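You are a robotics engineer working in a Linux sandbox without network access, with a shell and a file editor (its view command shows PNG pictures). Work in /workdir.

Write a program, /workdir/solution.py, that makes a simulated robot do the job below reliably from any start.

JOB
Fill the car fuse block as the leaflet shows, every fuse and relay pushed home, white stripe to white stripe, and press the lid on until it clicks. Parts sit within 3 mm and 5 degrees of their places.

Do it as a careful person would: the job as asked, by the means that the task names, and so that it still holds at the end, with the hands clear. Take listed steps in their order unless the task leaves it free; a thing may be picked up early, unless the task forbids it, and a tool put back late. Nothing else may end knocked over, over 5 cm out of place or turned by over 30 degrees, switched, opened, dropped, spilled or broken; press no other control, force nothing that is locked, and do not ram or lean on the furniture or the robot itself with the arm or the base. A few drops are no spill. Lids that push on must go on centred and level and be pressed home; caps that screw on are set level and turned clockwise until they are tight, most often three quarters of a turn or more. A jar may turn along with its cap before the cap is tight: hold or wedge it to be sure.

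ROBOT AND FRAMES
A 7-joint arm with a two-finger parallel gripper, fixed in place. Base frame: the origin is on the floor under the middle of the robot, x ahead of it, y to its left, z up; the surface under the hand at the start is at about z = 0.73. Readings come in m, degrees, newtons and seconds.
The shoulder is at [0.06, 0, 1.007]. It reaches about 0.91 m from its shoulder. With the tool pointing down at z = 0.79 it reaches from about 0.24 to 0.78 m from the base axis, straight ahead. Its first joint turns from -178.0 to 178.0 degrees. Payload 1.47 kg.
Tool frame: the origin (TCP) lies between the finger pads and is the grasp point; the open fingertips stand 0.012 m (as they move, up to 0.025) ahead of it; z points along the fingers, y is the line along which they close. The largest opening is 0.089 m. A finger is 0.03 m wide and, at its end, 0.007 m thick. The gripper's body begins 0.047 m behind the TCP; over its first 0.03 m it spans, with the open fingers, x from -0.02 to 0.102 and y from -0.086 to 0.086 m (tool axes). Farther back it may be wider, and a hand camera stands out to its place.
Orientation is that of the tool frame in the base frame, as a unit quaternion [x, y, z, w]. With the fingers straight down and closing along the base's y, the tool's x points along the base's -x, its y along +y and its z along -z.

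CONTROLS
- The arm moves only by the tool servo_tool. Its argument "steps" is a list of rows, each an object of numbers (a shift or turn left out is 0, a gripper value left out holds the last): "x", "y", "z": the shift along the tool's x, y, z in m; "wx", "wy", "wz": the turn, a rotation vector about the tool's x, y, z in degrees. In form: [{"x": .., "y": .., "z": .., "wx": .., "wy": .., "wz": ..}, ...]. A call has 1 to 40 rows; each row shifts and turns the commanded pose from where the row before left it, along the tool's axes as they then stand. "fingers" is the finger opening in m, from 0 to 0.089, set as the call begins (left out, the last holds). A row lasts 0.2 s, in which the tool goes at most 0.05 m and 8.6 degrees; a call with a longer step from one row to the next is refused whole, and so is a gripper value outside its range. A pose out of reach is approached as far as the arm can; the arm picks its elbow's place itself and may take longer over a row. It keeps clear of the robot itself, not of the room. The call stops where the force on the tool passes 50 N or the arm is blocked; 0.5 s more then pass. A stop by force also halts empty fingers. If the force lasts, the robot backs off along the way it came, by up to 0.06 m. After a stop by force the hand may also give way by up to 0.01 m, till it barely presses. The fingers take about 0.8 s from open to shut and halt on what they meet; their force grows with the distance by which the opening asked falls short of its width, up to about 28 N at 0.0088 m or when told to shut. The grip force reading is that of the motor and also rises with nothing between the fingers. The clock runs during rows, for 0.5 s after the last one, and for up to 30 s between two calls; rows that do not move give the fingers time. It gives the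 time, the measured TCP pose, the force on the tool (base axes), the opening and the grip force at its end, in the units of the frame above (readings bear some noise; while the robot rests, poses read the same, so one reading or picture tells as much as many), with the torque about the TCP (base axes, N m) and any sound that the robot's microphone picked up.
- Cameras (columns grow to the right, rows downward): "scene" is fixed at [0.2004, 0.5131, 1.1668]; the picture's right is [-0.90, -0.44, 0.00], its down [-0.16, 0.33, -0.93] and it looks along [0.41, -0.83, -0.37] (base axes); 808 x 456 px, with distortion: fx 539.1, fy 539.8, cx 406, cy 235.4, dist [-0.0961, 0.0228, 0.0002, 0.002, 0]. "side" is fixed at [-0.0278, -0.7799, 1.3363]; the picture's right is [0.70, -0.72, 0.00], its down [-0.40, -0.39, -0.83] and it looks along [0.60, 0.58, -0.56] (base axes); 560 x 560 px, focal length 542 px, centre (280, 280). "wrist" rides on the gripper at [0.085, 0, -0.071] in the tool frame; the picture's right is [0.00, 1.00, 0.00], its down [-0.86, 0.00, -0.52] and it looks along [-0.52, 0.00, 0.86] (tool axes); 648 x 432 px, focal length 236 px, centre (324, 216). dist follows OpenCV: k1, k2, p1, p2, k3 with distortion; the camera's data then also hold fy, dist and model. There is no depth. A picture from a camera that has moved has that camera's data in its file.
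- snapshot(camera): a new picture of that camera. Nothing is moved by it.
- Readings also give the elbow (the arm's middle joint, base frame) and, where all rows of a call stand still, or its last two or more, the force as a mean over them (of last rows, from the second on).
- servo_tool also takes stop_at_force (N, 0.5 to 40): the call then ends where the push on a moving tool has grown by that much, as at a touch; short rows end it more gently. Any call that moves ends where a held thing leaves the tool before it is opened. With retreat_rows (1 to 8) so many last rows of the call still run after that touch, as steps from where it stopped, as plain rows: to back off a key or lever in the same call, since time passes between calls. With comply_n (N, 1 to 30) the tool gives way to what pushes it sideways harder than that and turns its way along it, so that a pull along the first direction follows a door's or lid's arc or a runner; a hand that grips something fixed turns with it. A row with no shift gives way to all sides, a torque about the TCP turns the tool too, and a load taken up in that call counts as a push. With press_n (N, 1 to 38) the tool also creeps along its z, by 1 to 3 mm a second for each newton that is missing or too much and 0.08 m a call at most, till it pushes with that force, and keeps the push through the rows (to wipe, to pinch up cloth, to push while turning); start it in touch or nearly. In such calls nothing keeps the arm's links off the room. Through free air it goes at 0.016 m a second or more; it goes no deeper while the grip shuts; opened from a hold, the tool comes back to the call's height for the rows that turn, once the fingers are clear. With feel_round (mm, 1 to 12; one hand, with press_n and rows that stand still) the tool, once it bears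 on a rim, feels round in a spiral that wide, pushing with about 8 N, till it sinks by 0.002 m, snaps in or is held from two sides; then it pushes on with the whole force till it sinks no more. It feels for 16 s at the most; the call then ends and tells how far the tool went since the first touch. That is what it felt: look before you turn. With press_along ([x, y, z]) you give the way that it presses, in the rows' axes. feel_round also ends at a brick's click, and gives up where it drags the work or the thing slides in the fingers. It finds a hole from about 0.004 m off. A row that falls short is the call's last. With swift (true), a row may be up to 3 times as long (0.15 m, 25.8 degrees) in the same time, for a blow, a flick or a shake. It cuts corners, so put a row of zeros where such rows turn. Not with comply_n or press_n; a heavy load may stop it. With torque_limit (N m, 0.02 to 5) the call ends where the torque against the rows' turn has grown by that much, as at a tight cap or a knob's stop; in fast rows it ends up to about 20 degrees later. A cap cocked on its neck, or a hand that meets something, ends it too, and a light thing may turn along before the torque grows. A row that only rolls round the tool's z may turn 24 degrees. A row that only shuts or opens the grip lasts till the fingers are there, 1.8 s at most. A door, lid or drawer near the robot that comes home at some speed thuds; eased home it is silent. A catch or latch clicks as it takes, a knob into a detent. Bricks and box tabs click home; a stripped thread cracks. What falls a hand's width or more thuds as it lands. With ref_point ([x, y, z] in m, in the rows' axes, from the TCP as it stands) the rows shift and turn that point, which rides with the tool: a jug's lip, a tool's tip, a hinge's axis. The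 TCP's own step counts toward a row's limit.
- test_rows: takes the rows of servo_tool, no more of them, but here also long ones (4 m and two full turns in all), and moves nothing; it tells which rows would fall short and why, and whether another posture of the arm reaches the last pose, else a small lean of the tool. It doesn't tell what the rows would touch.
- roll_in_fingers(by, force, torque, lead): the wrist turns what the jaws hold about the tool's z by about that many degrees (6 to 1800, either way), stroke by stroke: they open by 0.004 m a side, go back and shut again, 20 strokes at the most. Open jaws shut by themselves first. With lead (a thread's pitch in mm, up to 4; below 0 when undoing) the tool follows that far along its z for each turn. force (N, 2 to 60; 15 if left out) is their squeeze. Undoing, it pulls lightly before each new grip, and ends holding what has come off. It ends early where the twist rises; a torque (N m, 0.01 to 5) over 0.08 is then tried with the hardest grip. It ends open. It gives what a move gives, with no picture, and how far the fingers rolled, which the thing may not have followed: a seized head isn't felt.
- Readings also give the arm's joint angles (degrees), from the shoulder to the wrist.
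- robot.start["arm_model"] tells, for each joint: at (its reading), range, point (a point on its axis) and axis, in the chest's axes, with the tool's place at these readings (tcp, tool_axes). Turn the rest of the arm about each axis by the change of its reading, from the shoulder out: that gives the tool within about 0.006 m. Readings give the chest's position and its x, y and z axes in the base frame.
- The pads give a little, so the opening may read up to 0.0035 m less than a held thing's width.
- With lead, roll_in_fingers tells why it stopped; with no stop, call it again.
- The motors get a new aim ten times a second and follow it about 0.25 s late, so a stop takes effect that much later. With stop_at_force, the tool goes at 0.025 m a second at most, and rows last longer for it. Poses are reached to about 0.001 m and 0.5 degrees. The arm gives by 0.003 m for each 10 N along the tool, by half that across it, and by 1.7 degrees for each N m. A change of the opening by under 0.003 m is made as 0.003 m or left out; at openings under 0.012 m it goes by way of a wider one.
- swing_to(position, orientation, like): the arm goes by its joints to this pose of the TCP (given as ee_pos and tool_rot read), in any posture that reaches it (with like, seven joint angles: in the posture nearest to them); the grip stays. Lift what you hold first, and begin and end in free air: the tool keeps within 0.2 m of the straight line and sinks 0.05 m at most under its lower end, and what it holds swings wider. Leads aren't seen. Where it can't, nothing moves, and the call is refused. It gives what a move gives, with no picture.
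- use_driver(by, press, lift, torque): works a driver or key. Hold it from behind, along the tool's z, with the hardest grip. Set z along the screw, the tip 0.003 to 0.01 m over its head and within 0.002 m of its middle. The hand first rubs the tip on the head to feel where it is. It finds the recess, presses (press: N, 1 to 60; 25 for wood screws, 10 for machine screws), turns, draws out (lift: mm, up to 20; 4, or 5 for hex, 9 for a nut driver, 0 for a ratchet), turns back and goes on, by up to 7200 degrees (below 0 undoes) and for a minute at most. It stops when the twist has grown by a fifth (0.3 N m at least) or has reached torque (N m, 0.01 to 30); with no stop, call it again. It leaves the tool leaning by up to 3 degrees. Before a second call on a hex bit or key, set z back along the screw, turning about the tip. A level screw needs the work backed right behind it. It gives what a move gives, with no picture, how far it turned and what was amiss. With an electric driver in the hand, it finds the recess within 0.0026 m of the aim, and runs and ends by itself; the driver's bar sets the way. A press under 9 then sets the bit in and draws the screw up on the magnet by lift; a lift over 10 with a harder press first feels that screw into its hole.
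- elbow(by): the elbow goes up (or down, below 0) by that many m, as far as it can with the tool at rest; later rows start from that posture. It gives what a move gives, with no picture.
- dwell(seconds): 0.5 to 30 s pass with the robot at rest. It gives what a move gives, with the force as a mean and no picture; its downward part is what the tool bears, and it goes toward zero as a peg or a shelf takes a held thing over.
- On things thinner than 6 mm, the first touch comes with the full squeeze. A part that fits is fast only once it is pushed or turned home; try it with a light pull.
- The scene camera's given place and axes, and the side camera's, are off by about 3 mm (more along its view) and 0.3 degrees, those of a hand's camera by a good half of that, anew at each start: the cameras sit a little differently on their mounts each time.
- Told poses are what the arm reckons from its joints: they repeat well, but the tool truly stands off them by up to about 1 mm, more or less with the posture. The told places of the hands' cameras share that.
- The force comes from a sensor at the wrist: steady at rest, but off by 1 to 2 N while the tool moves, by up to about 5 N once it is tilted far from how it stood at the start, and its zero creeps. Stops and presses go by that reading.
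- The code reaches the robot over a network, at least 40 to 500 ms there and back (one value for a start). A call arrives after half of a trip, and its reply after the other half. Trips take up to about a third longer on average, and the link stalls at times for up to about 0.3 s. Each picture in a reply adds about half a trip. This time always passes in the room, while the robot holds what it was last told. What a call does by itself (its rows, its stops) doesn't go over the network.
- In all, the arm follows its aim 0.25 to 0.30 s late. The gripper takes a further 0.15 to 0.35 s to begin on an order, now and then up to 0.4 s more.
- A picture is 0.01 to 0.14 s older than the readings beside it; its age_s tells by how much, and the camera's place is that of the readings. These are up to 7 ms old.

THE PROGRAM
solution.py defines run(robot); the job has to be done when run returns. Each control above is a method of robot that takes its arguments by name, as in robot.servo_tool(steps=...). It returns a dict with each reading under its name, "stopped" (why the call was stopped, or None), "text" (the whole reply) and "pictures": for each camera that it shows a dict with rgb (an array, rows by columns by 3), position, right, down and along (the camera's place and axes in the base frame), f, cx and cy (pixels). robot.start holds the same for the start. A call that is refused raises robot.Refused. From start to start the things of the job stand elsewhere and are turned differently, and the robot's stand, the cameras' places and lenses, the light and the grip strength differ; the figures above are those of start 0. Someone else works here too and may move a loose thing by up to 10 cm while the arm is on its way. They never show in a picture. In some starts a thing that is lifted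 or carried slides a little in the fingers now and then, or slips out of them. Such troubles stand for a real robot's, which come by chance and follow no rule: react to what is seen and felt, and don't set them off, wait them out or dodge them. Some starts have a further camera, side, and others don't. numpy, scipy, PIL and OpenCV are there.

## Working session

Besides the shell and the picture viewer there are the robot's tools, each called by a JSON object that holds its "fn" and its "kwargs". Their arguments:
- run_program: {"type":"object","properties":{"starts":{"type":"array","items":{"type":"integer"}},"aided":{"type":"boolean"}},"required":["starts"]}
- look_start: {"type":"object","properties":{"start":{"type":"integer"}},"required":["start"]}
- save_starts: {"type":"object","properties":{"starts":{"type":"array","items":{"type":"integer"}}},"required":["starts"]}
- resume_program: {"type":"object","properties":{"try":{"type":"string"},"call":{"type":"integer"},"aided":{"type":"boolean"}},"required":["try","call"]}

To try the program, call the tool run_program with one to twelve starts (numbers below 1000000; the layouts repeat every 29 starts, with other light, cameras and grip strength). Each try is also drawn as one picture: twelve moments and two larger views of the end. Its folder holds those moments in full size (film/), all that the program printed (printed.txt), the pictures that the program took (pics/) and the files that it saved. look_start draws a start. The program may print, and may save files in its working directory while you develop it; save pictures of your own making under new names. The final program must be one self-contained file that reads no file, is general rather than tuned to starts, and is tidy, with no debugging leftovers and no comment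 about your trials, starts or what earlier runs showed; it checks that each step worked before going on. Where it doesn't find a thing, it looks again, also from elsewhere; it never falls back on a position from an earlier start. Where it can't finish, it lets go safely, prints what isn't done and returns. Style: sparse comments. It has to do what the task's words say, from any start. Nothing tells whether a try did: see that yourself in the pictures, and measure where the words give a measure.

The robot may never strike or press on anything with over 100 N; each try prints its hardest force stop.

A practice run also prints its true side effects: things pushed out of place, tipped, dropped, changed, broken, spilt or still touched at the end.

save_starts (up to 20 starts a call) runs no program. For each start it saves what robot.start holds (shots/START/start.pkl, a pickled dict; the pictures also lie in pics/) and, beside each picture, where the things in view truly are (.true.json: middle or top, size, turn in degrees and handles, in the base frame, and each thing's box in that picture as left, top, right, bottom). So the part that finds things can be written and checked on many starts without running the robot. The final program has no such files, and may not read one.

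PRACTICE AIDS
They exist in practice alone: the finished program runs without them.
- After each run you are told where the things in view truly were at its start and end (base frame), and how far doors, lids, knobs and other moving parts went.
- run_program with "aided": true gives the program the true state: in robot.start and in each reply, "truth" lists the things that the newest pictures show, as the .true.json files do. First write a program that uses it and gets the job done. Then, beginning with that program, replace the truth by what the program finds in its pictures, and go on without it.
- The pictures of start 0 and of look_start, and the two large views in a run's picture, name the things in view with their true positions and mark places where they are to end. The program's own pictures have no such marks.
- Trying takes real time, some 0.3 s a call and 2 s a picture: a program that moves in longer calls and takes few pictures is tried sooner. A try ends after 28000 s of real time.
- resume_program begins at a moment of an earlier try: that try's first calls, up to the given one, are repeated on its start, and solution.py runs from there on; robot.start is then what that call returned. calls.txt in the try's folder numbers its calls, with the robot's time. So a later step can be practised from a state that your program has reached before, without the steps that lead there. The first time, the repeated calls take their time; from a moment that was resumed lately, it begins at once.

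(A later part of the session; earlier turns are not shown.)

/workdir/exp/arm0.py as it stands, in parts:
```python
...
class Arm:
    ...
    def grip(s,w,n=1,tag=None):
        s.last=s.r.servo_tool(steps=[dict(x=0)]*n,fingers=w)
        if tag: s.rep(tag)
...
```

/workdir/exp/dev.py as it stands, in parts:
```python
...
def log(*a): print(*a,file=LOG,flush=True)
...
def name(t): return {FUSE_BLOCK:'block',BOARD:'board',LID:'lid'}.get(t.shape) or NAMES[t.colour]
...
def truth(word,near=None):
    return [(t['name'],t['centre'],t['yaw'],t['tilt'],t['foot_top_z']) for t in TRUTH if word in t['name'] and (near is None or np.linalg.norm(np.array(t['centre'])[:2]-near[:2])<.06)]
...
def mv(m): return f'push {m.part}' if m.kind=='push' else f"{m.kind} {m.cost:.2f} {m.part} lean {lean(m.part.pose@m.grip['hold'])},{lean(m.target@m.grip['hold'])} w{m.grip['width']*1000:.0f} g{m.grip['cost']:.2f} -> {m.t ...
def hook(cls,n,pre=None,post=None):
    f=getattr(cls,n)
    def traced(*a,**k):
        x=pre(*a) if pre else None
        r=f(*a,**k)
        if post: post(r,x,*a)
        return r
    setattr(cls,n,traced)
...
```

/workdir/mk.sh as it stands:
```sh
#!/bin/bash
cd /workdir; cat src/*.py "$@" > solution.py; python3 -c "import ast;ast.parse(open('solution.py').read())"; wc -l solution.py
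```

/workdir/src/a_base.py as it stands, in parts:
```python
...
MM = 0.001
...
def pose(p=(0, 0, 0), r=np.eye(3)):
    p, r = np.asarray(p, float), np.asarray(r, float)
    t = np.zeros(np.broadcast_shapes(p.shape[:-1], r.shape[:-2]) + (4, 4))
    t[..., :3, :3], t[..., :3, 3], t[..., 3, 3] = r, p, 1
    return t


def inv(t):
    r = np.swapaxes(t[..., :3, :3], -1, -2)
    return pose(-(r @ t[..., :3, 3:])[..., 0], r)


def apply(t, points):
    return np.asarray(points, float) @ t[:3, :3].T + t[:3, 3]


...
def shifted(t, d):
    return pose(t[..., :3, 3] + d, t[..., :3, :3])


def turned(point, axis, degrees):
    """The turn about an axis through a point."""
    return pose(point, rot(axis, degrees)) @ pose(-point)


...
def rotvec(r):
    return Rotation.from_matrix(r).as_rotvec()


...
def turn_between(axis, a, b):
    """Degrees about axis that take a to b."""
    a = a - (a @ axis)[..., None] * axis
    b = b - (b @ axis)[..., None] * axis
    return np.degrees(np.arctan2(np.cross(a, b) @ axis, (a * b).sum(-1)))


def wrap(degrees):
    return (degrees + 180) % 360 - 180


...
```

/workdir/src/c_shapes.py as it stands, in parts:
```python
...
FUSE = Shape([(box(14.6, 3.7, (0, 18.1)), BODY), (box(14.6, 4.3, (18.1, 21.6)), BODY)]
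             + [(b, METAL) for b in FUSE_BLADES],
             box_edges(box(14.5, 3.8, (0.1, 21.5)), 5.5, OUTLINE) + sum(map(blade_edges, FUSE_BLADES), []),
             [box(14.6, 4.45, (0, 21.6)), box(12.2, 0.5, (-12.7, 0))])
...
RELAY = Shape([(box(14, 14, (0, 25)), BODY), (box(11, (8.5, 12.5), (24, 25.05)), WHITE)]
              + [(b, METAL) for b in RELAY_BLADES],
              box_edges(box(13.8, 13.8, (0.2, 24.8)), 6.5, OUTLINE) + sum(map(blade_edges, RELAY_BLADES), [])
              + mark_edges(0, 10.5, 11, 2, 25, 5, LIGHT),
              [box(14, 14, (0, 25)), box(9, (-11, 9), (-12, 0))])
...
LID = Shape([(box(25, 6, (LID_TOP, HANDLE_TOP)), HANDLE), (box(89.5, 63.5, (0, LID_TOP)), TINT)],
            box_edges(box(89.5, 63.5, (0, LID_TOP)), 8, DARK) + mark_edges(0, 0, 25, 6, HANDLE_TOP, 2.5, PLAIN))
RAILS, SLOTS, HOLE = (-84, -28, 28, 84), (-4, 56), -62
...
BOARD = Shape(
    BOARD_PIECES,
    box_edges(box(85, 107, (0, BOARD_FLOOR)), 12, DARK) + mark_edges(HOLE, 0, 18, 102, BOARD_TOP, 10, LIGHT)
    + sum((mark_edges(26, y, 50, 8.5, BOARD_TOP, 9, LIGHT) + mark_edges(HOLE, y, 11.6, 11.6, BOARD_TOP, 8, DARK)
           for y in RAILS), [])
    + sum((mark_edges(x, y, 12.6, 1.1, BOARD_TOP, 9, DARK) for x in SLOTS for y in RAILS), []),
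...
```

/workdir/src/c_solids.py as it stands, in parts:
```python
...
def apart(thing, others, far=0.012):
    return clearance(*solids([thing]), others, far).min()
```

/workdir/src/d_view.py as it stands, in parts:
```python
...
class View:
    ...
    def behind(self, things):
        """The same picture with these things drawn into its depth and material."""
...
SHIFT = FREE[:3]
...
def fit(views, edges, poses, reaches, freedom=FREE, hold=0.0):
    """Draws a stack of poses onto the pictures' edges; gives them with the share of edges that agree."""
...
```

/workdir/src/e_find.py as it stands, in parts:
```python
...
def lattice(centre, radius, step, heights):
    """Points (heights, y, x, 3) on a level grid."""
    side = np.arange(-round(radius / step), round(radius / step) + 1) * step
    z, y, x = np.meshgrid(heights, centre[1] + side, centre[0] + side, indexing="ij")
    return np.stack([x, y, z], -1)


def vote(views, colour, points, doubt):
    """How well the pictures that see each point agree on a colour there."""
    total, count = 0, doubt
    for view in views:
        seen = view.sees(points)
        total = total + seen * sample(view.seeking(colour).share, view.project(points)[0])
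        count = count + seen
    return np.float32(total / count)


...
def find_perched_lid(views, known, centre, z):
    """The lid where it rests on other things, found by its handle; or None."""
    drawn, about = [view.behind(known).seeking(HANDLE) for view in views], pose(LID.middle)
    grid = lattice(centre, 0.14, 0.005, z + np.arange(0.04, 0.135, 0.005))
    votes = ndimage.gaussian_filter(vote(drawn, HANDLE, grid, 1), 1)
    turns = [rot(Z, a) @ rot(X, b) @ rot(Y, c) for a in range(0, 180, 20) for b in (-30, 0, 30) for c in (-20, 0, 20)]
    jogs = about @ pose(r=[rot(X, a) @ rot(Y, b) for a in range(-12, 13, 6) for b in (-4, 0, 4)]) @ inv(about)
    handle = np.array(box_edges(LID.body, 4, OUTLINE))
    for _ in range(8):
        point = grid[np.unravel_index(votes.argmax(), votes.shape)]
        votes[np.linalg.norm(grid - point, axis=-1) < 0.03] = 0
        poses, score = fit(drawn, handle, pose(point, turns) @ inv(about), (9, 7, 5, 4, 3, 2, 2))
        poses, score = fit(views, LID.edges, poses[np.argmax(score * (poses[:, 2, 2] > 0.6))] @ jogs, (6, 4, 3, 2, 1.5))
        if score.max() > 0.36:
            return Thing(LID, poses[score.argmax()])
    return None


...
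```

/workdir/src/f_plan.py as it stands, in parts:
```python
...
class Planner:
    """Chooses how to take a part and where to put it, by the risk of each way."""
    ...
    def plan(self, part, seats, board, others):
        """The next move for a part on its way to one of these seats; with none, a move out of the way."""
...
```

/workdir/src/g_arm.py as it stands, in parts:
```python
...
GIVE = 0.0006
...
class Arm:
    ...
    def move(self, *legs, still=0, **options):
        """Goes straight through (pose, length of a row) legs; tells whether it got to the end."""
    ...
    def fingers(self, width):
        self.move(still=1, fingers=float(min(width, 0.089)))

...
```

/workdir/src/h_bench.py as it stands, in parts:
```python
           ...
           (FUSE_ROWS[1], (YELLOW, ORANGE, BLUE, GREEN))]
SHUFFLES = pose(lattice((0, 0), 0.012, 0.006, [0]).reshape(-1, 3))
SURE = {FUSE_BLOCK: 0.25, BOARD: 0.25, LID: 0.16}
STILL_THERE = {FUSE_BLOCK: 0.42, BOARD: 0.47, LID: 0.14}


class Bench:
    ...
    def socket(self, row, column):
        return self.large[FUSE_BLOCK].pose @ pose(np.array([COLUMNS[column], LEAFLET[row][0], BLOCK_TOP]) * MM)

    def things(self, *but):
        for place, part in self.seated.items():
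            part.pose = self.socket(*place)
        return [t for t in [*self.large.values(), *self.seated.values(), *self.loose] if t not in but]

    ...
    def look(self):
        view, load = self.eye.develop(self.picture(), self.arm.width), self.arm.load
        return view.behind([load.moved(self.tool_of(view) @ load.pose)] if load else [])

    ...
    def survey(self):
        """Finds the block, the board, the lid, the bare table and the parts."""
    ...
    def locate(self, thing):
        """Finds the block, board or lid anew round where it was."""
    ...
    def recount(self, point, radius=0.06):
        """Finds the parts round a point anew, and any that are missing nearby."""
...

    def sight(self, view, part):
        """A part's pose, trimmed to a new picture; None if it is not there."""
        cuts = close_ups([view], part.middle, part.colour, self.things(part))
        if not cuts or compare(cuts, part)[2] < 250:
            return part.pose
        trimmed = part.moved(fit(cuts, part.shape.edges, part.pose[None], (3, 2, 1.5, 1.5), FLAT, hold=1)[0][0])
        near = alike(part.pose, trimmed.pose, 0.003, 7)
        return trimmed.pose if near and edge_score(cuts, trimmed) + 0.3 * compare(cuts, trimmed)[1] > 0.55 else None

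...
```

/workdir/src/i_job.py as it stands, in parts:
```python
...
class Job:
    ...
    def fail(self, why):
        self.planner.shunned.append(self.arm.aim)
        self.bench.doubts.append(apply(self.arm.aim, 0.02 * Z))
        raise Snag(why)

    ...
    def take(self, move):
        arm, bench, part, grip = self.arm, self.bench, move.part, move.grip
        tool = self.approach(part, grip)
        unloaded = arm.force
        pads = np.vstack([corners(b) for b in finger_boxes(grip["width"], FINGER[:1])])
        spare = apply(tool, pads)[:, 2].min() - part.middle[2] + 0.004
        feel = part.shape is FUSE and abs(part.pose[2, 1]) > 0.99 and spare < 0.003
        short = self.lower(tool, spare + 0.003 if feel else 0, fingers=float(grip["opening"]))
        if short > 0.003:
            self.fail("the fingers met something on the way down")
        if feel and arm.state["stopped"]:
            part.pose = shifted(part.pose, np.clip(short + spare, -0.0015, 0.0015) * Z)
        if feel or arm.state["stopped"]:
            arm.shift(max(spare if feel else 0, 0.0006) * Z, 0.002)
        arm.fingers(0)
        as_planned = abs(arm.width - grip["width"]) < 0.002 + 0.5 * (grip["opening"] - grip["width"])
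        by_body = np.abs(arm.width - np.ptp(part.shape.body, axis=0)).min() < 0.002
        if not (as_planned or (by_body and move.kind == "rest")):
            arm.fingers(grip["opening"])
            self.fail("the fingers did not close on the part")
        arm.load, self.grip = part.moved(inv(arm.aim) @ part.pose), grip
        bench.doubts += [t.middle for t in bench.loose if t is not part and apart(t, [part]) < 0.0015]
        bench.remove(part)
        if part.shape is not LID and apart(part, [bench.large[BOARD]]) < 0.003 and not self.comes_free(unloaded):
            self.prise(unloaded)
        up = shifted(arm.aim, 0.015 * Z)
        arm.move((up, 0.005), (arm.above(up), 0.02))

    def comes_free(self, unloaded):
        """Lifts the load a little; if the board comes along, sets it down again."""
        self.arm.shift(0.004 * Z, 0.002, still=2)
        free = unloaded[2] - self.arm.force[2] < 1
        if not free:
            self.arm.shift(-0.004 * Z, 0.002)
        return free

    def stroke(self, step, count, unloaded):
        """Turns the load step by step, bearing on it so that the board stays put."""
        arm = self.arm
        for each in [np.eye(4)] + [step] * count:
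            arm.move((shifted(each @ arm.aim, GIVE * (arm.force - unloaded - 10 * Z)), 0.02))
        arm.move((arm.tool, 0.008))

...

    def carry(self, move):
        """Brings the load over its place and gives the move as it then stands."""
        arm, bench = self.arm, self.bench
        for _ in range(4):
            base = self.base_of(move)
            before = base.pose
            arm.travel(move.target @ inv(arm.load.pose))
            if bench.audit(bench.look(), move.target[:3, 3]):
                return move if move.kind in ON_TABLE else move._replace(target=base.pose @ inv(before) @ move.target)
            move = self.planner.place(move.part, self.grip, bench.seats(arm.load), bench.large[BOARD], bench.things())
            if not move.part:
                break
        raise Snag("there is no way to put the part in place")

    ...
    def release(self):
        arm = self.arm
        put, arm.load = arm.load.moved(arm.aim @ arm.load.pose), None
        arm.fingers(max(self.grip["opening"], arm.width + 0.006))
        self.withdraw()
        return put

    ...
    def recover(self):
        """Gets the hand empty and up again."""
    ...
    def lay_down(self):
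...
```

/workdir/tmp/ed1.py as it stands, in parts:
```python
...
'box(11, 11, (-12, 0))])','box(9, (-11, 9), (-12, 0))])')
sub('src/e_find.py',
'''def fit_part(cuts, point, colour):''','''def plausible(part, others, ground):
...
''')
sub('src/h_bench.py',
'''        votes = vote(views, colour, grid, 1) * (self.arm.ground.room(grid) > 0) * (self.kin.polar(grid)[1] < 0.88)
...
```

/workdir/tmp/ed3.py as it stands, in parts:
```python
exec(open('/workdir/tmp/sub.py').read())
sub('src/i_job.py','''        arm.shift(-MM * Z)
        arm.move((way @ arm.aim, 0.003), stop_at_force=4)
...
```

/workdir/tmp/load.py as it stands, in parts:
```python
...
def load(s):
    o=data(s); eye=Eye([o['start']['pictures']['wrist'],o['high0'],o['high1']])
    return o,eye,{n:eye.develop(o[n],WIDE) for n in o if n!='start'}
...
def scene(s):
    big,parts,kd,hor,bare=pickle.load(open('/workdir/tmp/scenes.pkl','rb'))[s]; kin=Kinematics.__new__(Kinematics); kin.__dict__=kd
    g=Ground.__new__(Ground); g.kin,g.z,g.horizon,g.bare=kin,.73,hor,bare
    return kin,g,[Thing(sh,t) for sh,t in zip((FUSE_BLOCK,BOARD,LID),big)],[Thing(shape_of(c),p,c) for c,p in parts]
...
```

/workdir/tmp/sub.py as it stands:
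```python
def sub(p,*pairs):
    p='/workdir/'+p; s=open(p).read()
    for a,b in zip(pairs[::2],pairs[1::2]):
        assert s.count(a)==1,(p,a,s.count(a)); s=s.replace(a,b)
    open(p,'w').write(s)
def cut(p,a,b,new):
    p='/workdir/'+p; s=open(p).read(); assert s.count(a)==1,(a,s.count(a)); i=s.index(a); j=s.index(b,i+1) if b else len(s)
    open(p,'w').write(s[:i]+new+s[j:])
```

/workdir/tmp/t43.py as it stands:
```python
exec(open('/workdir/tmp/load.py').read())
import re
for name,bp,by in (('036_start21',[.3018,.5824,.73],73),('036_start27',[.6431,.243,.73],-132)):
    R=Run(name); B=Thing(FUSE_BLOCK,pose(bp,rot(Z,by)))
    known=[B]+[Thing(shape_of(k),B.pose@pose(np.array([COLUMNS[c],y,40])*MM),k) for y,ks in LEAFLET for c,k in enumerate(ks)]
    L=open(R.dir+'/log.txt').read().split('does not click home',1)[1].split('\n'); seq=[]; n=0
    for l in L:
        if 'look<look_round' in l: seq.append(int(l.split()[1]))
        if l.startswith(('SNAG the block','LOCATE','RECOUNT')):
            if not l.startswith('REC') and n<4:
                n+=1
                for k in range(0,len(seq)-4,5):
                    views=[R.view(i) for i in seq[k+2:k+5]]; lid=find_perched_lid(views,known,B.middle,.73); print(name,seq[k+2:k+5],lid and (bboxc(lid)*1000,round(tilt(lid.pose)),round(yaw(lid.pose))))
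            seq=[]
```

```bash
cd /workdir && tmp/L 036_start25 29 52 260; tmp/G 036_start25 "MOVE|SNAG|LOCATE <board" 130 | head -40; cat tmp/crops.py
```

```text
SURVEY 0.7297363789890261 [<board [606.8 48.1 741.7] t0 y-90>, <block [ 546.3 -197.9 750. ] t0 y118>, <lid [ 642.4 -432.7 758. ] t0 y-103>, <blue [727.2 20.5 737.5] t85 y-172>, <orange [556.8 -61.7 733.6] t82 y173>, <orange [734.3 191.8 733.5] t87 y-52>, <yell
MOVE seat 0.11 <black [692.1 120.3 760.5] t0 y-98> lean 0,0 w28 g0.06 -> [ 523.5 -233.8 770. ]
 58.1 travel<approach {f: 0.0889} [691.7 119.8 837. ] F [ 0.8 -0.1 0.1] w 88.7 [ -2 42 18 79 -14 60 -63]
 pic 14 look<approach
 61.8 lower<take {sf: 3, f: 0.034} [692.1 119.3 785.1] F [ 0.4 -0.3 0.7] w 34.4 
 short 0.0
 63.2 fingers<take {f: 0.0} [692.3 119. 785.3] F [ 0.4 -0.4 0.8] w 28.1 
 64.9 comes_free<take [692.9 118.9 788.5] F [ 0.3 -0.4 -1.8] w 28.1 
 66.1 comes_free<take [693.1 118.6 785.5] F [ 0.5 -0.2 -0.4] w 28.1 
 67.0 stroke<prise [693.7 118.9 785. ] F [-2.8 -1.2 7.4] w 28.1 
 67.8 stroke<prise [693.2 119.7 785. ] F [0.8 0.5 8.3] w 28.1 
 68.7 stroke<prise [693.3 121. 784.8] F [-1.3 0.2 10.7] w 28.1 
 69.5 stroke<prise [692.3 121.8 784.9] F [0.5 1.6 9.3] w 28.1 
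 70.3 stroke<prise [692.3 123.1 784.7] F [0.4 1.3 9.7] w 28.1 
 71.2 stroke<prise [692.5 124.3 784.8] F [ 0.3 0.8 10.4] w 28.1 
 72.2 stroke<prise [692.2 124. 784.9] F [ 0.2 -0.2 0.6] w 28.1 
 73.9 comes_free<prise [692.5 124.1 788.5] F [-0.1 -0.4 -1.7] w 28.1 
 75.1 comes_free<prise [692.5 124.2 785.2] F [ 0.3 -0.1 -0.4] w 28.1 
 76.4 fingers<release {f: 0.0341} [692.6 124.2 785.4] F [ 0.3 -0.1 0.3] w 34.0 
 78.0 withdraw<release [692.2 123.5 850.1] F [0.2 0.2 0.4] w 34.0 
SNAG the part was wedged
 79.4 withdraw<recover [691.9 123.6 869.8] F [0.6 0. 0.2] w 34.0 
 83.8 travel<face {f: 0.0889} [675.3 130.9 851.6] F [0.3 0.1 0.1] w 88.7 [ -9 49 32 68 -18 76 -135]
 pic 15 look<look_round
30:MOVE seat 0.11 <black [692.1 120.3 760.5] t0 y-98> lean 0,0 w28 g0.06 -> [523.5 -233.8 770. ]
49:SNAG the part was wedged
61:LOCATE <board [580.6 123.7 741.7] t0 y-129> [-75.6 -26. 0. ][0. 0. -38.7]
141:MOVE seat 0.11 <black [693.4 124.9 760.5] t0 y-136> lean 0,0 w28 g0.06 -> [523.5 -233.8 770. ]
160:SNAG the part was wedged
177:LOCATE <board [605. 198.4 741.7] t0 y-167> [-73.5 -27.6 0. ][0. 0. -38.4]
222:MOVE seat 0.11 <black [695.1 129.3 760.5] t0 y-175> lean 0,0 w28 g0.06 -> [523.5 -233.8 770. ]
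241:SNAG the part was wedged
253:LOCATE <board [672.5 239.9 741.7] t0 y154> [-75.1 -25.3 0. ][0. 0. -39.2]
291:MOVE seat 0.11 <black [699.2 129.6 760.5] t0 y146> lean 0,0 w28 g0.06 -> [523.5 -233.8 770. ]
311:SNAG the part was wedged
323:LOCATE <board [753.9 228.4 741.7] t0 y114> [-78. -25.7 0. ][0. 0. -40.]
361:MOVE seat 0.11 <black [704. 126.8 760.5] t0 y107> lean 0,0 w28 g0.06 -> [523.5 -233.8 770. ]
380:SNAG the part was wedged
392:LOCATE <board [806.6 174.5 741.7] t0 y75> [-70.6 -26.6 0. ][0. 0. -38.5]
518:MOVE seat 0.11 <black [704.4 127. 760.5] t0 y68> lean 0,0 w28 g0.06 -> [523.5 -233.8 770. ]
537:SNAG the part was wedged
549:LOCATE <board [814.7 100. 741.7] t0 y38> [-69.9 -26.9 0. ][0. 0. -37.3]
701:MOVE seat 0.11 <black [704.9 123.7 760.5] t0 y30> lean 0,0 w28 g0.06 -> [523.5 -233.8 770. ]
720:SNAG the part was wedged
732:LOCATE <board [777.2 38.4 741.7] t0 y1> [-67.4 -25.7 -0. ][0. 0. -36.6]
770:MOVE seat 0.11 <black [703.7 122.9 760.5] t0 y-6> lean 0,0 w28 g0.06 -> [523.5 -233.8 770. ]
790:SNAG the part was wedged
802:LOCATE <board [708.2 12.4 741.7] t0 y-36> [-69.6 -24.5 0. ][0. 0. -37.2]
861:MOVE seat 0.12 <black [701.5 124.9 759.9] t5 y-42> lean 5,0 w28 g0.07 -> [523.5 -233.8 770. ]
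880:SNAG the part was wedged
892:LOCATE <board [633.2 37.1 741.7] t0 y-74> [-75.2 -24.1 -0. ][0. 0. -38.3]
976:MOVE seat 0.11 <black [697.5 129.4 760.5] t0 y-82> lean 0,0 w28 g0.06 -> [523.5 -233.8 770. ]
995:SNAG the part was wedged
1007:LOCATE <board [587. 103. 741.7] t0 y-113> [-76. -26.6 0. ][0. 0. -38.7]
1080:MOVE seat 0.11 <black [695.3 135.1 760.5] t0 y-120> lean 0,0 w28 g0.06 -> [523.5 -233.8 770. ]
1099:SNAG the part was wedged
1111:LOCATE <board [589. 182.9 741.7] t0 y-151> [-74.4 -29.3 -0. ][0. 0. -38.3]
1149:MOVE seat 0.12 <black [694.6 142.2 759.4] t6 y-159> lean 6,0 w28 g0.07 -> [523.5 -233.8 770. ]
1168:SNAG the part was wedged
1180:LOCATE <board [640.6 245.4 741.7] t0 y170> [-75.3 -30. 0. ][0. 0. -38.5]
1211:MOVE seat 0.11 <black [697.6 146.3 760.5] t0 y162> lean 0,0 w28 g0.06 -> [523.5 -233.8 770. ]
1230:SNAG the part was wedged
1242:LOCATE <board [717. 258.4 741.7] t0 y132> [-73.1 -25.7 -0. ][0. 0. -38.3]
1287:MOVE seat 0.11 <black [701.8 146.1 760.5] t0 y124> lean 0,0 w28 g0.06 -> [523.5 -233.8 770. ]
# crops.py run x,y,z(mm) radius(mm) pics...
exec(open('/workdir/tmp/load.py').read())
R=Run(sys.argv[1]); p=np.array(eval(sys.argv[2]))*MM; r=float(sys.argv[3])*MM; I=[]
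for n in map(int,sys.argv[4:]):
    c=R.view(n).around(p,r)
    if c: im=wires(c,[],3,.7); cv2.putText(im,str(n),(5,25),0,.8,(0,0,255),2); I.append(im)
    print(n,[(t['name'].split()[0],t['centre'],t['yaw'],t['tilt']) for t in R.P[n-1]['truth'] or [] if np.linalg.norm(np.array(t['centre'])[:2]-p[:2])<r*.8])
tile(I,4,(320,280))
```

```bash
cd /workdir && tmp/L 036_start24 232 256 160; tmp/G 036_start24 "MOVE|SNAG|LOCATE <board|tracked" 130 | sed -n 6,14p; grep -n " 63.2 s" runs/036_start25/calls.txt; python3 tmp/crops.py 036_start25 692,120,755 45 8 9 10 11 12 13 14
```

```text
 366.6 bear<push_home [581.2 193.8 823.5] F [ 0.2 -0.5 23.3] w 0.0 
 367.9 bear<push_home [581.3 193.9 820. ] F [ 3. 1.4 22. ] w 0.0 heard: snap
 369.2 bear<push_home [580.5 195.4 819.9] F [-0.3 -0.4 0.7] w 0.0 
 370.7 withdraw<push_home [581.3 195. 850.1] F [-0.6 -0.5 0.4] w 0.0 
MOVE seat 0.11 <yellow [395. 496. 758.8] t0 y49> lean 0,0 w9 g0.06 -> [560.6 228.8 770. ]
 375.6 travel<approach {f: 0.0889} [394.6 496.8 849.2] F [-0.3 -0.1 0.4] w 89.0 [ 73 33 -21 93 14 55 -1]
 pic 32 look<approach
 379.9 lower<take {sf: 3, f: 0.0149} [394.2 497. 785.7] F [-0.4 -0.6 0.3] w 15.4 
 short 0.0
 381.4 fingers<take {f: 0.0} [394.3 496.9 785.8] F [-0.3 -0.7 0.3] w 8.3 
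 383.1 comes_free<take [393.9 496.8 787.7] F [-0.5 -0.2 -2.4] w 8.3 
 384.3 comes_free<take [393.9 497. 785.8] F [-1.4 -1. 0.6] w 8.3 
 385.2 stroke<prise [393.9 497. 785.6] F [-3.4 -3.4 9.1] w 8.3 
 386.1 stroke<prise [395. 496. 785.5] F [ 1.1 -0.3 9. ] w 8.3 
 387.1 stroke<prise [395.9 495. 785.3] F [ 0.1 -3.3 11. ] w 8.3 
 388.0 stroke<prise [396.7 493.1 785.6] F [1.6 0.5 8.6] w 8.3 
 389.0 stroke<prise [398.6 492.8 785.5] F [ 0.4 -2.5 11.3] w 8.3 
 390.1 stroke<prise [400. 492.4 784.9] F [ 0.2 -1. 9.7] w 8.3 
 391.2 stroke<prise [400.3 492.9 785. ] F [ 0.2 -1.9 0.7] w 8.3 
 392.9 comes_free<prise [399.6 493.4 788.8] F [ 0.1 -0.9 -0. ] w 8.3 
SNAG the part was wedged
 394.4 withdraw<recover [399.6 493.6 819.7] F [-0.4 -0.6 0.1] w 8.3 
 397.1 travel<lay_down [207.5 550.5 819.1] F [-0.7 -0.3 0.1] w 8.3 [ 80 28 -5 104 3 46 -34]
 400.8 lower<lay_down {sf: 3} [207.2 550.7 774.2] F [-0.3 -0.5 0.7] w 8.3 stopped in row 13 
 short 0.2
177:MOVE stand 1.19 <black [209. 556. 744.2] t90 y-153> lean 60,-30 w28 g0.09 -> [214.4 538.2 742.2]
193:MOVE seat 0.10 <black [214.4 538.2 748.9] t0 y-16> lean 0,0 w28 g0.06 -> [582.1 194. 770. ]
236:MOVE seat 0.11 <yellow [395. 496. 758.8] t0 y49> lean 0,0 w9 g0.06 -> [560.6 228.8 770. ]
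252:SNAG the part was wedged
279:MOVE slot 1.81 <yellow [200.2 549. 733.9] t87 y-72> lean 57,-30 w29 g0.44 -> [403.8 407. 754.2]
290: tracked <board [464.3 465.1 742.2] t0 y-45> [-2.3 -0.1 0. ][0. 0. -0.1]
301:MOVE seat 0.11 <yellow [401.9 408.7 758.8] t0 y-45> lean 0,0 w9 g0.06 -> [560.6 228.8 770. ]
339:MOVE rest 2.84 <green [485.4 441.2 742.9] t87 y134> lean -3,0 w29 g0.15 -> [210.3 560.9 734.6]
355:MOVE slot 1.68 <green [209.1 556.5 734.6] t90 y-15> lean 60,-30 w29 g0.44 -> [401.9 408.7 754.2]
37:37 63.2 s servo_tool
8 [('black', [0.693, 0.12, 0.761], 82.0, 0)]
9 [('black', [0.693, 0.12, 0.761], 82.0, 0)]
10 [('black', [0.693, 0.12, 0.761], 82.0, 0)]
11 [('black', [0.693, 0.12, 0.761], 82.0, 0)]
12 [('black', [0.693, 0.12, 0.761], 82.0, 0)]
13 [('black', [0.693, 0.12, 0.761], 82.0, 0)]
14 [('black', [0.693, 0.12, 0.761], 82.0, 0)]
```

View /workdir/tmp/m.png

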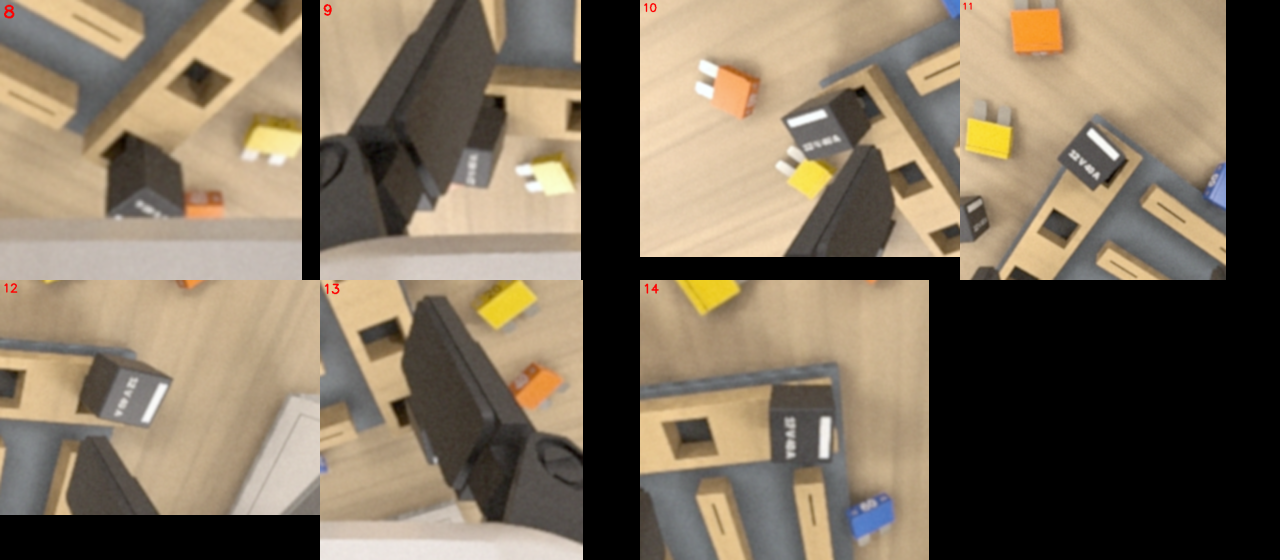

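```bash
cd /workdir && cat > tmp/p1.py <<'EOF'
exec(open('/workdir/tmp/sub.py').read())
cut('src/i_job.py','    def stroke(','    def carry','''    def stroke(self, axis, unloaded):
        """Turns the load step by step while bearing on it; stops and tells if the board turns along."""
        arm, board, first = self.arm, self.bench.large[BOARD], self.arm.aim
        gives = True
        for degrees in (0, 8, 8, 8, 8):
            before, step = arm.aim, turned((arm.aim @ arm.load.pose)[:3, 3], axis, degrees)
            arm.move((shifted(step @ before, GIVE * (arm.force - unloaded - 10 * Z)), 0.02), still=1)
            if degrees and self.bench.went_along(board, step):
                gives = not arm.move((before, 0.02))
                break
        arm.move((arm.tool, 0.008))
        return gives

    def loosenings(self):
        """Axes about which a wedged load may turn free, the likeliest first."""
        board, held = self.bench.large[BOARD].pose, self.arm.aim @ self.arm.load.pose
        blades = apply(inv(board) @ held, [0.008 * X, -0.008 * X]) / MM
        at_holes = blades[:, 0].mean() < HOLE + 18
        inward = [np.cross(board[:3, k], Z) * np.copysign(1, blades[:, k].mean()) for k in ((1, 0) if at_holes else (0, 1))]
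        twist = Z * np.copysign(1, wrap(4 * turn_between(Z, X, blades[0] - blades[1])))
        tip = held[:3, 1] * np.copysign(1, np.diff(np.abs(blades[:, 1:2] - RAILS).min(1)))
        if self.arm.load.shape is RELAY:
            return [*inward, -twist, twist]
        return [twist, *inward, -twist] if at_holes else [tip, *inward, twist, -twist]

    def prise(self, unloaded):
        """Works a wedged part loose; it is tipped further, with a new grip, where it turns between the pads."""
        arm, upright = self.arm, self.arm.aim[:3, :3]
        for axis in self.loosenings():
            in_plane = abs(axis @ upright[:, 1]) > 0.9
            for _ in range(3 if in_plane else 1):
                gives = self.stroke(axis, unloaded)
                if gives and self.comes_free(unloaded):
                    return
                middle = apply(arm.aim, arm.load.middle)
                back = pose(middle, upright @ arm.aim[:3, :3].T) @ pose(-middle) @ arm.aim
                if in_plane:
                    arm.load.pose = inv(back) @ arm.aim @ arm.load.pose
                    arm.fingers(self.grip["opening"])
                arm.move((back, 0.02))
                arm.fingers(0)
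                if not gives:
                    break
        self.release()

''')
sub('src/i_job.py','''            self.prise(unloaded)
''','''            self.prise(unloaded)
            self.fail("the part was wedged")
''','arm, board, first = self.arm, self.bench.large[BOARD], self.arm.aim\n        gives = True','arm, board, gives = self.arm, self.bench.large[BOARD], True')
sub('src/h_bench.py','''    def sight(''','''    def went_along(self, thing, step):
        """Whether a new picture shows a thing moved by this step rather than where it was."""
        view = self.look().behind(self.things(thing))
        guesses = np.concatenate([thing.pose @ SHUFFLES, step @ thing.pose @ SHUFFLES])
        return fit([view], thing.shape.edges, guesses, (5, 3, 2, 1.5), SHIFT)[1].argmax() >= len(SHUFFLES)

    def sight(''')
sub('src/e_find.py','''        if score.max() > 0.36:
''','''        if score.max() > 0.25:
            poses, score = fit(views, LID.edges, poses[score.argmax()] @ SHUFFLES, (6, 4, 3, 2, 1.5))
        if score.max() > 0.38:
''','''def vote(''','''SHUFFLES = pose(lattice((0, 0), 0.012, 0.006, [0]).reshape(-1, 3))


def vote(''')
sub('src/h_bench.py','SHUFFLES = pose(lattice((0, 0), 0.012, 0.006, [0]).reshape(-1, 3))\n','')
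EOF
python3 tmp/p1.py; python3 tmp/t43.py | cut -c13-; python3 - <<'EOF'
exec(open('/workdir/tmp/load.py').read())
for s,c in ((6,BLUE),(20,RED)):
    k,g,big,parts=scene(s); print(s,big[1].pose[:3,3],[p.middle for p in parts if p.colour==c])
EOF
```

```text
[151, 152, 153] (array([302.38, 586.19, 792.07]), 3, 73)
[156, 157, 158] (array([302.16, 586.65, 792.41]), 3, 73)
[161, 162, 163] (array([300.64, 586.63, 792.37]), 5, 72)
[166, 167, 168] (array([302.22, 586.02, 792.13]), 3, 73)
[171, 172, 173] (array([302.18, 586.68, 792.23]), 3, 73)
[176, 177, 178] (array([303.69, 585.33, 792.58]), 5, 74)
[181, 182, 183] (array([302.35, 585.98, 792.11]), 2, 73)
[186, 187, 188] (array([302.11, 586.71, 792.24]), 3, 73)
[101, 102, 103] (array([641.56, 245.11, 794.17]), 3, 48)
[109, 110, 111] (array([641.02, 245.51, 793.3 ]), 4, 48)
[114, 115, 116] (array([640.79, 245.95, 793.38]), 4, 48)
[119, 120, 121] (array([640.94, 245.89, 793.13]), 4, 48)
[127, 128, 129] (array([640.73, 245.73, 793.19]), 4, 48)Traceback (most recent call last):
  File "<stdin>", line 3, in <module>
  File "<string>", line 38, in scene
KeyError: 6
```

```bash
cd /workdir && cat > exp/e11.py <<'EOF'

def work(self):
    bench=self.bench; bench.survey(); self.planner=Planner(self.arm.kin,self.arm.ground); B=bench.large[BOARD]
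    for part in [p for p in bench.loose if p.middle[2]>(.749 if p.shape is FUSE else .756) and apart(p,[B])<.003]:
        for k in range(2):
            part=min(bench.loose,key=lambda t:np.linalg.norm(t.middle-part.middle))
            move=self.planner.plan(part,[bench.socket(1,1)],B,bench.things(part))
            if move.kind in('drag',None): break
            try: log('MOVE',mv(move)); self.take(move); self.lay_down(); break
            except Snag:
                held=self.arm.load; print(part,'held',bool(held)); self.recover()
                if held: break
                bench.recount(part.middle)
    bench.locate(B)
Job.work=work
hook(Bench,'went_along',None,lambda r,x,s,t,step:log('ALONG',r,np.degrees(rotvec(step[:3,:3]))@s.arm.aim[:3,:3],s.arm.state['moment'],truth('board'),truth(name(s.arm.load),s.arm.aim[:3,3])))
EOF
./mk.sh exp/dev.py exp/e11.py
```

```text
1918 solution.py
```

{"fn": "run_program", "kwargs": {"starts": [6,20,24,25], "aided": true}}

```text
start 6: the program ran to its end; ended at 144 s after 87 calls; force stops 0; side effects: none; picture: runs/047_start6/film.png
truly, at the start (base frame, m): car fuse block middle [0.523, 0.232, 0.75], turned 57.0 degrees; green maxi fuse middle [0.437, 0.326, 0.74], turned -6.0 degrees; red maxi fuse middle [0.447, 0.619, 0.734], turned 161.0 degrees; yellow maxi fuse middle [0.586, 0.529, 0.734], turned -48.0 degrees; orange maxi fuse middle [0.516, 0.498, 0.743], turned -133.0 degrees; yellow maxi fuse middle [0.29, 0.487, 0.734], turned -9.0 degrees; orange maxi fuse middle [0.624, 0.43, 0.734], turned -171.0 degrees; blue maxi fuse middle [0.395, 0.48, 0.759], turned -50.0 degrees; green maxi fuse middle [0.518, 0.363, 0.737], turned -158.0 degrees; grey cube relay middle [0.442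, 0.527, 0.761], turned 135.0 degrees; black cube relay middle [0.337, 0.514, 0.744], turned -86.0 degrees; black cube relay middle [0.482, 0.566, 0.761], turned 135.0 degrees; purple cube relay middle [0.397, 0.553, 0.744], turned 19.0 degrees; fuse block lid middle [0.761, 0.129, 0.758], turned 136.0 degrees; fuse and relay board middle [0.466, 0.463, 0.742], turned -45.0 degrees
truly, at the end (base frame, m): car fuse block middle [0.523, 0.232, 0.75], turned 57.0 degrees; green maxi fuse middle [0.435, 0.325, 0.74], turned -7.0 degrees; red maxi fuse middle [0.447, 0.619, 0.734], turned 161.0 degrees; yellow maxi fuse middle [0.586, 0.529, 0.734], turned -48.0 degrees; orange maxi fuse middle [0.516, 0.498, 0.743], turned -133.0 degrees; yellow maxi fuse middle [0.29, 0.487, 0.734], turned -9.0 degrees; orange maxi fuse middle [0.624, 0.43, 0.734], turned -171.0 degrees; blue maxi fuse middle [0.201, 0.542, 0.734], turned -74.0 degrees; green maxi fuse middle [0.518, 0.363, 0.737], turned -158.0 degrees; grey cube relay middle [0.167, 0.508, 0.744], turned 129.0 degrees; black cube relay middle [0.337, 0.514, 0.744], turned -86.0 degrees; black cube relay middle [0.145, 0.552, 0.744], turned 161.0 degrees; purple cube relay middle [0.397, 0.553, 0.744], turned 19.0 degrees; fuse block lid middle [0.761, 0.129, 0.758], turned 136.0 degrees; fuse and relay board middle [0.466, 0.463, 0.742], turned -45.0 degrees; fuse block leaflet middle [0.803, 0.507, 0.863], turned -47.0 degrees
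<blue [394.9 480.2 758.4] t0 y131> held True
{'the part was wedged': 1}

start 20: the program ran to its end; ended at 195 s after 134 calls; force stops 0; side effects: none; picture: runs/047_start20/film.png
truly, at the start (base frame, m): car fuse block middle [0.495, -0.222, 0.75], turned 169.0 degrees; green maxi fuse middle [0.647, 0.117, 0.734], turned -114.0 degrees; red maxi fuse middle [0.622, -0.011, 0.759], turned -180.0 degrees; yellow maxi fuse middle [0.606, 0.104, 0.734], turned -143.0 degrees; orange maxi fuse middle [0.603, -0.075, 0.743], turned 178.0 degrees; yellow maxi fuse middle [0.634, 0.03, 0.751], turned -180.0 degrees; orange maxi fuse middle [0.732, -0.013, 0.734], turned -178.0 degrees; blue maxi fuse middle [0.508, 0.119, 0.734], turned -77.0 degrees; green maxi fuse middle [0.549, -0.033, 0.743], turned 154.0 degrees; grey cube relay middle [0.698, 0.108, 0.744], turned -109.0 degrees; black cube relay middle [0.487, 0.011, 0.749], turned 160.0 degrees; black cube relay middle [0.691, 0.06, 0.761], turned 90.0 degrees; purple cube relay middle [0.564, 0.03, 0.761], turned 3.0 degrees; fuse block lid middle [0.621, -0.433, 0.758], turned 20.0 degrees; fuse and relay board middle [0.607, -0.002, 0.742], turned -90.0 degrees
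truly, at the end (base frame, m): car fuse block middle [0.495, -0.222, 0.75], turned 169.0 degrees; green maxi fuse middle [0.647, 0.117, 0.734], turned -114.0 degrees; red maxi fuse middle [0.627, 0.254, 0.745], turned -169.0 degrees; yellow maxi fuse middle [0.606, 0.105, 0.734], turned -142.0 degrees; orange maxi fuse middle [0.598, -0.074, 0.743], turned 179.0 degrees; yellow maxi fuse middle [0.581, 0.211, 0.734], turned -168.0 degrees; orange maxi fuse middle [0.732, -0.013, 0.734], turned -178.0 degrees; blue maxi fuse middle [0.508, 0.119, 0.734], turned -77.0 degrees; green maxi fuse middle [0.543, -0.033, 0.743], turned 155.0 degrees; grey cube relay middle [0.698, 0.108, 0.744], turned -109.0 degrees; black cube relay middle [0.48, 0.011, 0.748], turned 173.0 degrees; black cube relay middle [0.571, 0.227, 0.75], turned 117.0 degrees; purple cube relay middle [0.555, 0.259, 0.744], turned 127.0 degrees; fuse block lid middle [0.621, -0.433, 0.758], turned 20.0 degrees; fuse and relay board middle [0.601, -0.001, 0.742], turned -89.0 degrees
<red [621.2 -10.5 758.9] t0 y2> held True
{'the part was wedged': 1}

start 24: the program ran to its end; ended at 147 s after 87 calls; force stops 0; side effects: none; picture: runs/047_start24/film.png
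truly, at the start (base frame, m): car fuse block middle [0.581, 0.235, 0.75], turned -148.0 degrees; green maxi fuse middle [0.453, 0.306, 0.734], turned 129.0 degrees; red maxi fuse middle [0.317, 0.514, 0.734], turned 62.0 degrees; yellow maxi fuse middle [0.319, 0.478, 0.734], turned -84.0 degrees; orange maxi fuse middle [0.554, 0.398, 0.734], turned 164.0 degrees; yellow maxi fuse middle [0.395, 0.496, 0.759], turned -132.0 degrees; orange maxi fuse middle [0.506, 0.506, 0.743], turned 49.0 degrees; blue maxi fuse middle [0.523, 0.371, 0.734], turned -57.0 degrees; green maxi fuse middle [0.487, 0.439, 0.743], turned -46.0 degrees; grey cube relay middle [0.442, 0.527, 0.761], turned 135.0 degrees; black cube relay middle [0.449, 0.6, 0.744], turned -58.0 degrees; black cube relay middle [0.482, 0.566, 0.761], turned 135.0 degrees; purple cube relay middle [0.406, 0.574, 0.744], turned 101.0 degrees; fuse block lid middle [0.866, 0.123, 0.758], turned 76.0 degrees
truly, at the end (base frame, m): car fuse block middle [0.581, 0.235, 0.75], turned -148.0 degrees; green maxi fuse middle [0.453, 0.306, 0.734], turned 129.0 degrees; red maxi fuse middle [0.317, 0.514, 0.734], turned 62.0 degrees; yellow maxi fuse middle [0.319, 0.478, 0.734], turned -84.0 degrees; orange maxi fuse middle [0.554, 0.398, 0.734], turned 164.0 degrees; yellow maxi fuse middle [0.154, 0.517, 0.734], turned -43.0 degrees; orange maxi fuse middle [0.506, 0.506, 0.743], turned 49.0 degrees; blue maxi fuse middle [0.523, 0.371, 0.734], turned -57.0 degrees; green maxi fuse middle [0.487, 0.439, 0.743], turned -46.0 degrees; grey cube relay middle [0.183, 0.552, 0.744], turned 144.0 degrees; black cube relay middle [0.449, 0.6, 0.744], turned -58.0 degrees; black cube relay middle [0.227, 0.523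, 0.744], turned -144.0 degrees; purple cube relay middle [0.406, 0.574, 0.744], turned 101.0 degrees; fuse block lid middle [0.866, 0.123, 0.758], turned 76.0 degrees; fuse and relay board middle [0.466, 0.463, 0.742], turned -45.0 degrees
<yellow [394.9 495.4 758.8] t0 y48> held True
{'the part was wedged': 1}

start 25: the program ran to its end; ended at 96 s after 63 calls; force stops 0; side effects: none; picture: runs/047_start25/film.png
truly, at the start (base frame, m): car fuse block middle [0.546, -0.199, 0.75], turned 118.0 degrees; green maxi fuse middle [0.481, 0.004, 0.738], turned 40.0 degrees; red maxi fuse middle [0.704, -0.069, 0.734], turned 179.0 degrees; yellow maxi fuse middle [0.5, -0.053, 0.738], turned 120.0 degrees; orange maxi fuse middle [0.557, -0.062, 0.734], turned 173.0 degrees; yellow maxi fuse middle [0.663, 0.187, 0.734], turned -68.0 degrees; orange maxi fuse middle [0.736, 0.192, 0.734], turned -53.0 degrees; blue maxi fuse middle [0.728, 0.02, 0.738], turned -172.0 degrees; green maxi fuse middle [0.606, -0.033, 0.743], turned 100.0 degrees; grey cube relay middle [0.555, 0.051, 0.753], turned 0.0 degrees; black cube relay middle [0.693, 0.12, 0.761], turned 82.0 degrees; black cube relay middle [0.592, 0.177, 0.744], turned 130.0 degrees; purple cube relay middle [0.649, -0.064, 0.748], turned -110.0 degrees; fuse block lid middle [0.643, -0.433, 0.758], turned -103.0 degrees; fuse and relay board middle [0.607, 0.048, 0.742], turned -90.0 degrees
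truly, at the end (base frame, m): car fuse block middle [0.546, -0.199, 0.75], turned 118.0 degrees; green maxi fuse middle [0.477, 0.004, 0.734], turned 38.0 degrees; red maxi fuse middle [0.704, -0.069, 0.734], turned 179.0 degrees; yellow maxi fuse middle [0.499, -0.056, 0.734], turned 119.0 degrees; orange maxi fuse middle [0.557, -0.062, 0.734], turned 173.0 degrees; yellow maxi fuse middle [0.663, 0.187, 0.734], turned -68.0 degrees; orange maxi fuse middle [0.736, 0.192, 0.734], turned -53.0 degrees; blue maxi fuse middle [0.734, 0.021, 0.734], turned -178.0 degrees; green maxi fuse middle [0.607, -0.032, 0.743], turned 98.0 degrees; grey cube relay middle [0.557, 0.053, 0.753], turned -113.0 degrees; black cube relay middle [0.511, 0.264, 0.744], turned 102.0 degrees; black cube relay middle [0.592, 0.177, 0.744], turned 130.0 degrees; purple cube relay middle [0.649, -0.064, 0.748], turned -110.0 degrees; fuse block lid middle [0.643, -0.433, 0.758], turned -103.0 degrees; fuse and relay board middle [0.609, 0.049, 0.742], turned -91.0 degrees
<black [692.8 119.7 760.5] t0 y-98> held True
{'the part was wedged': 1}
```

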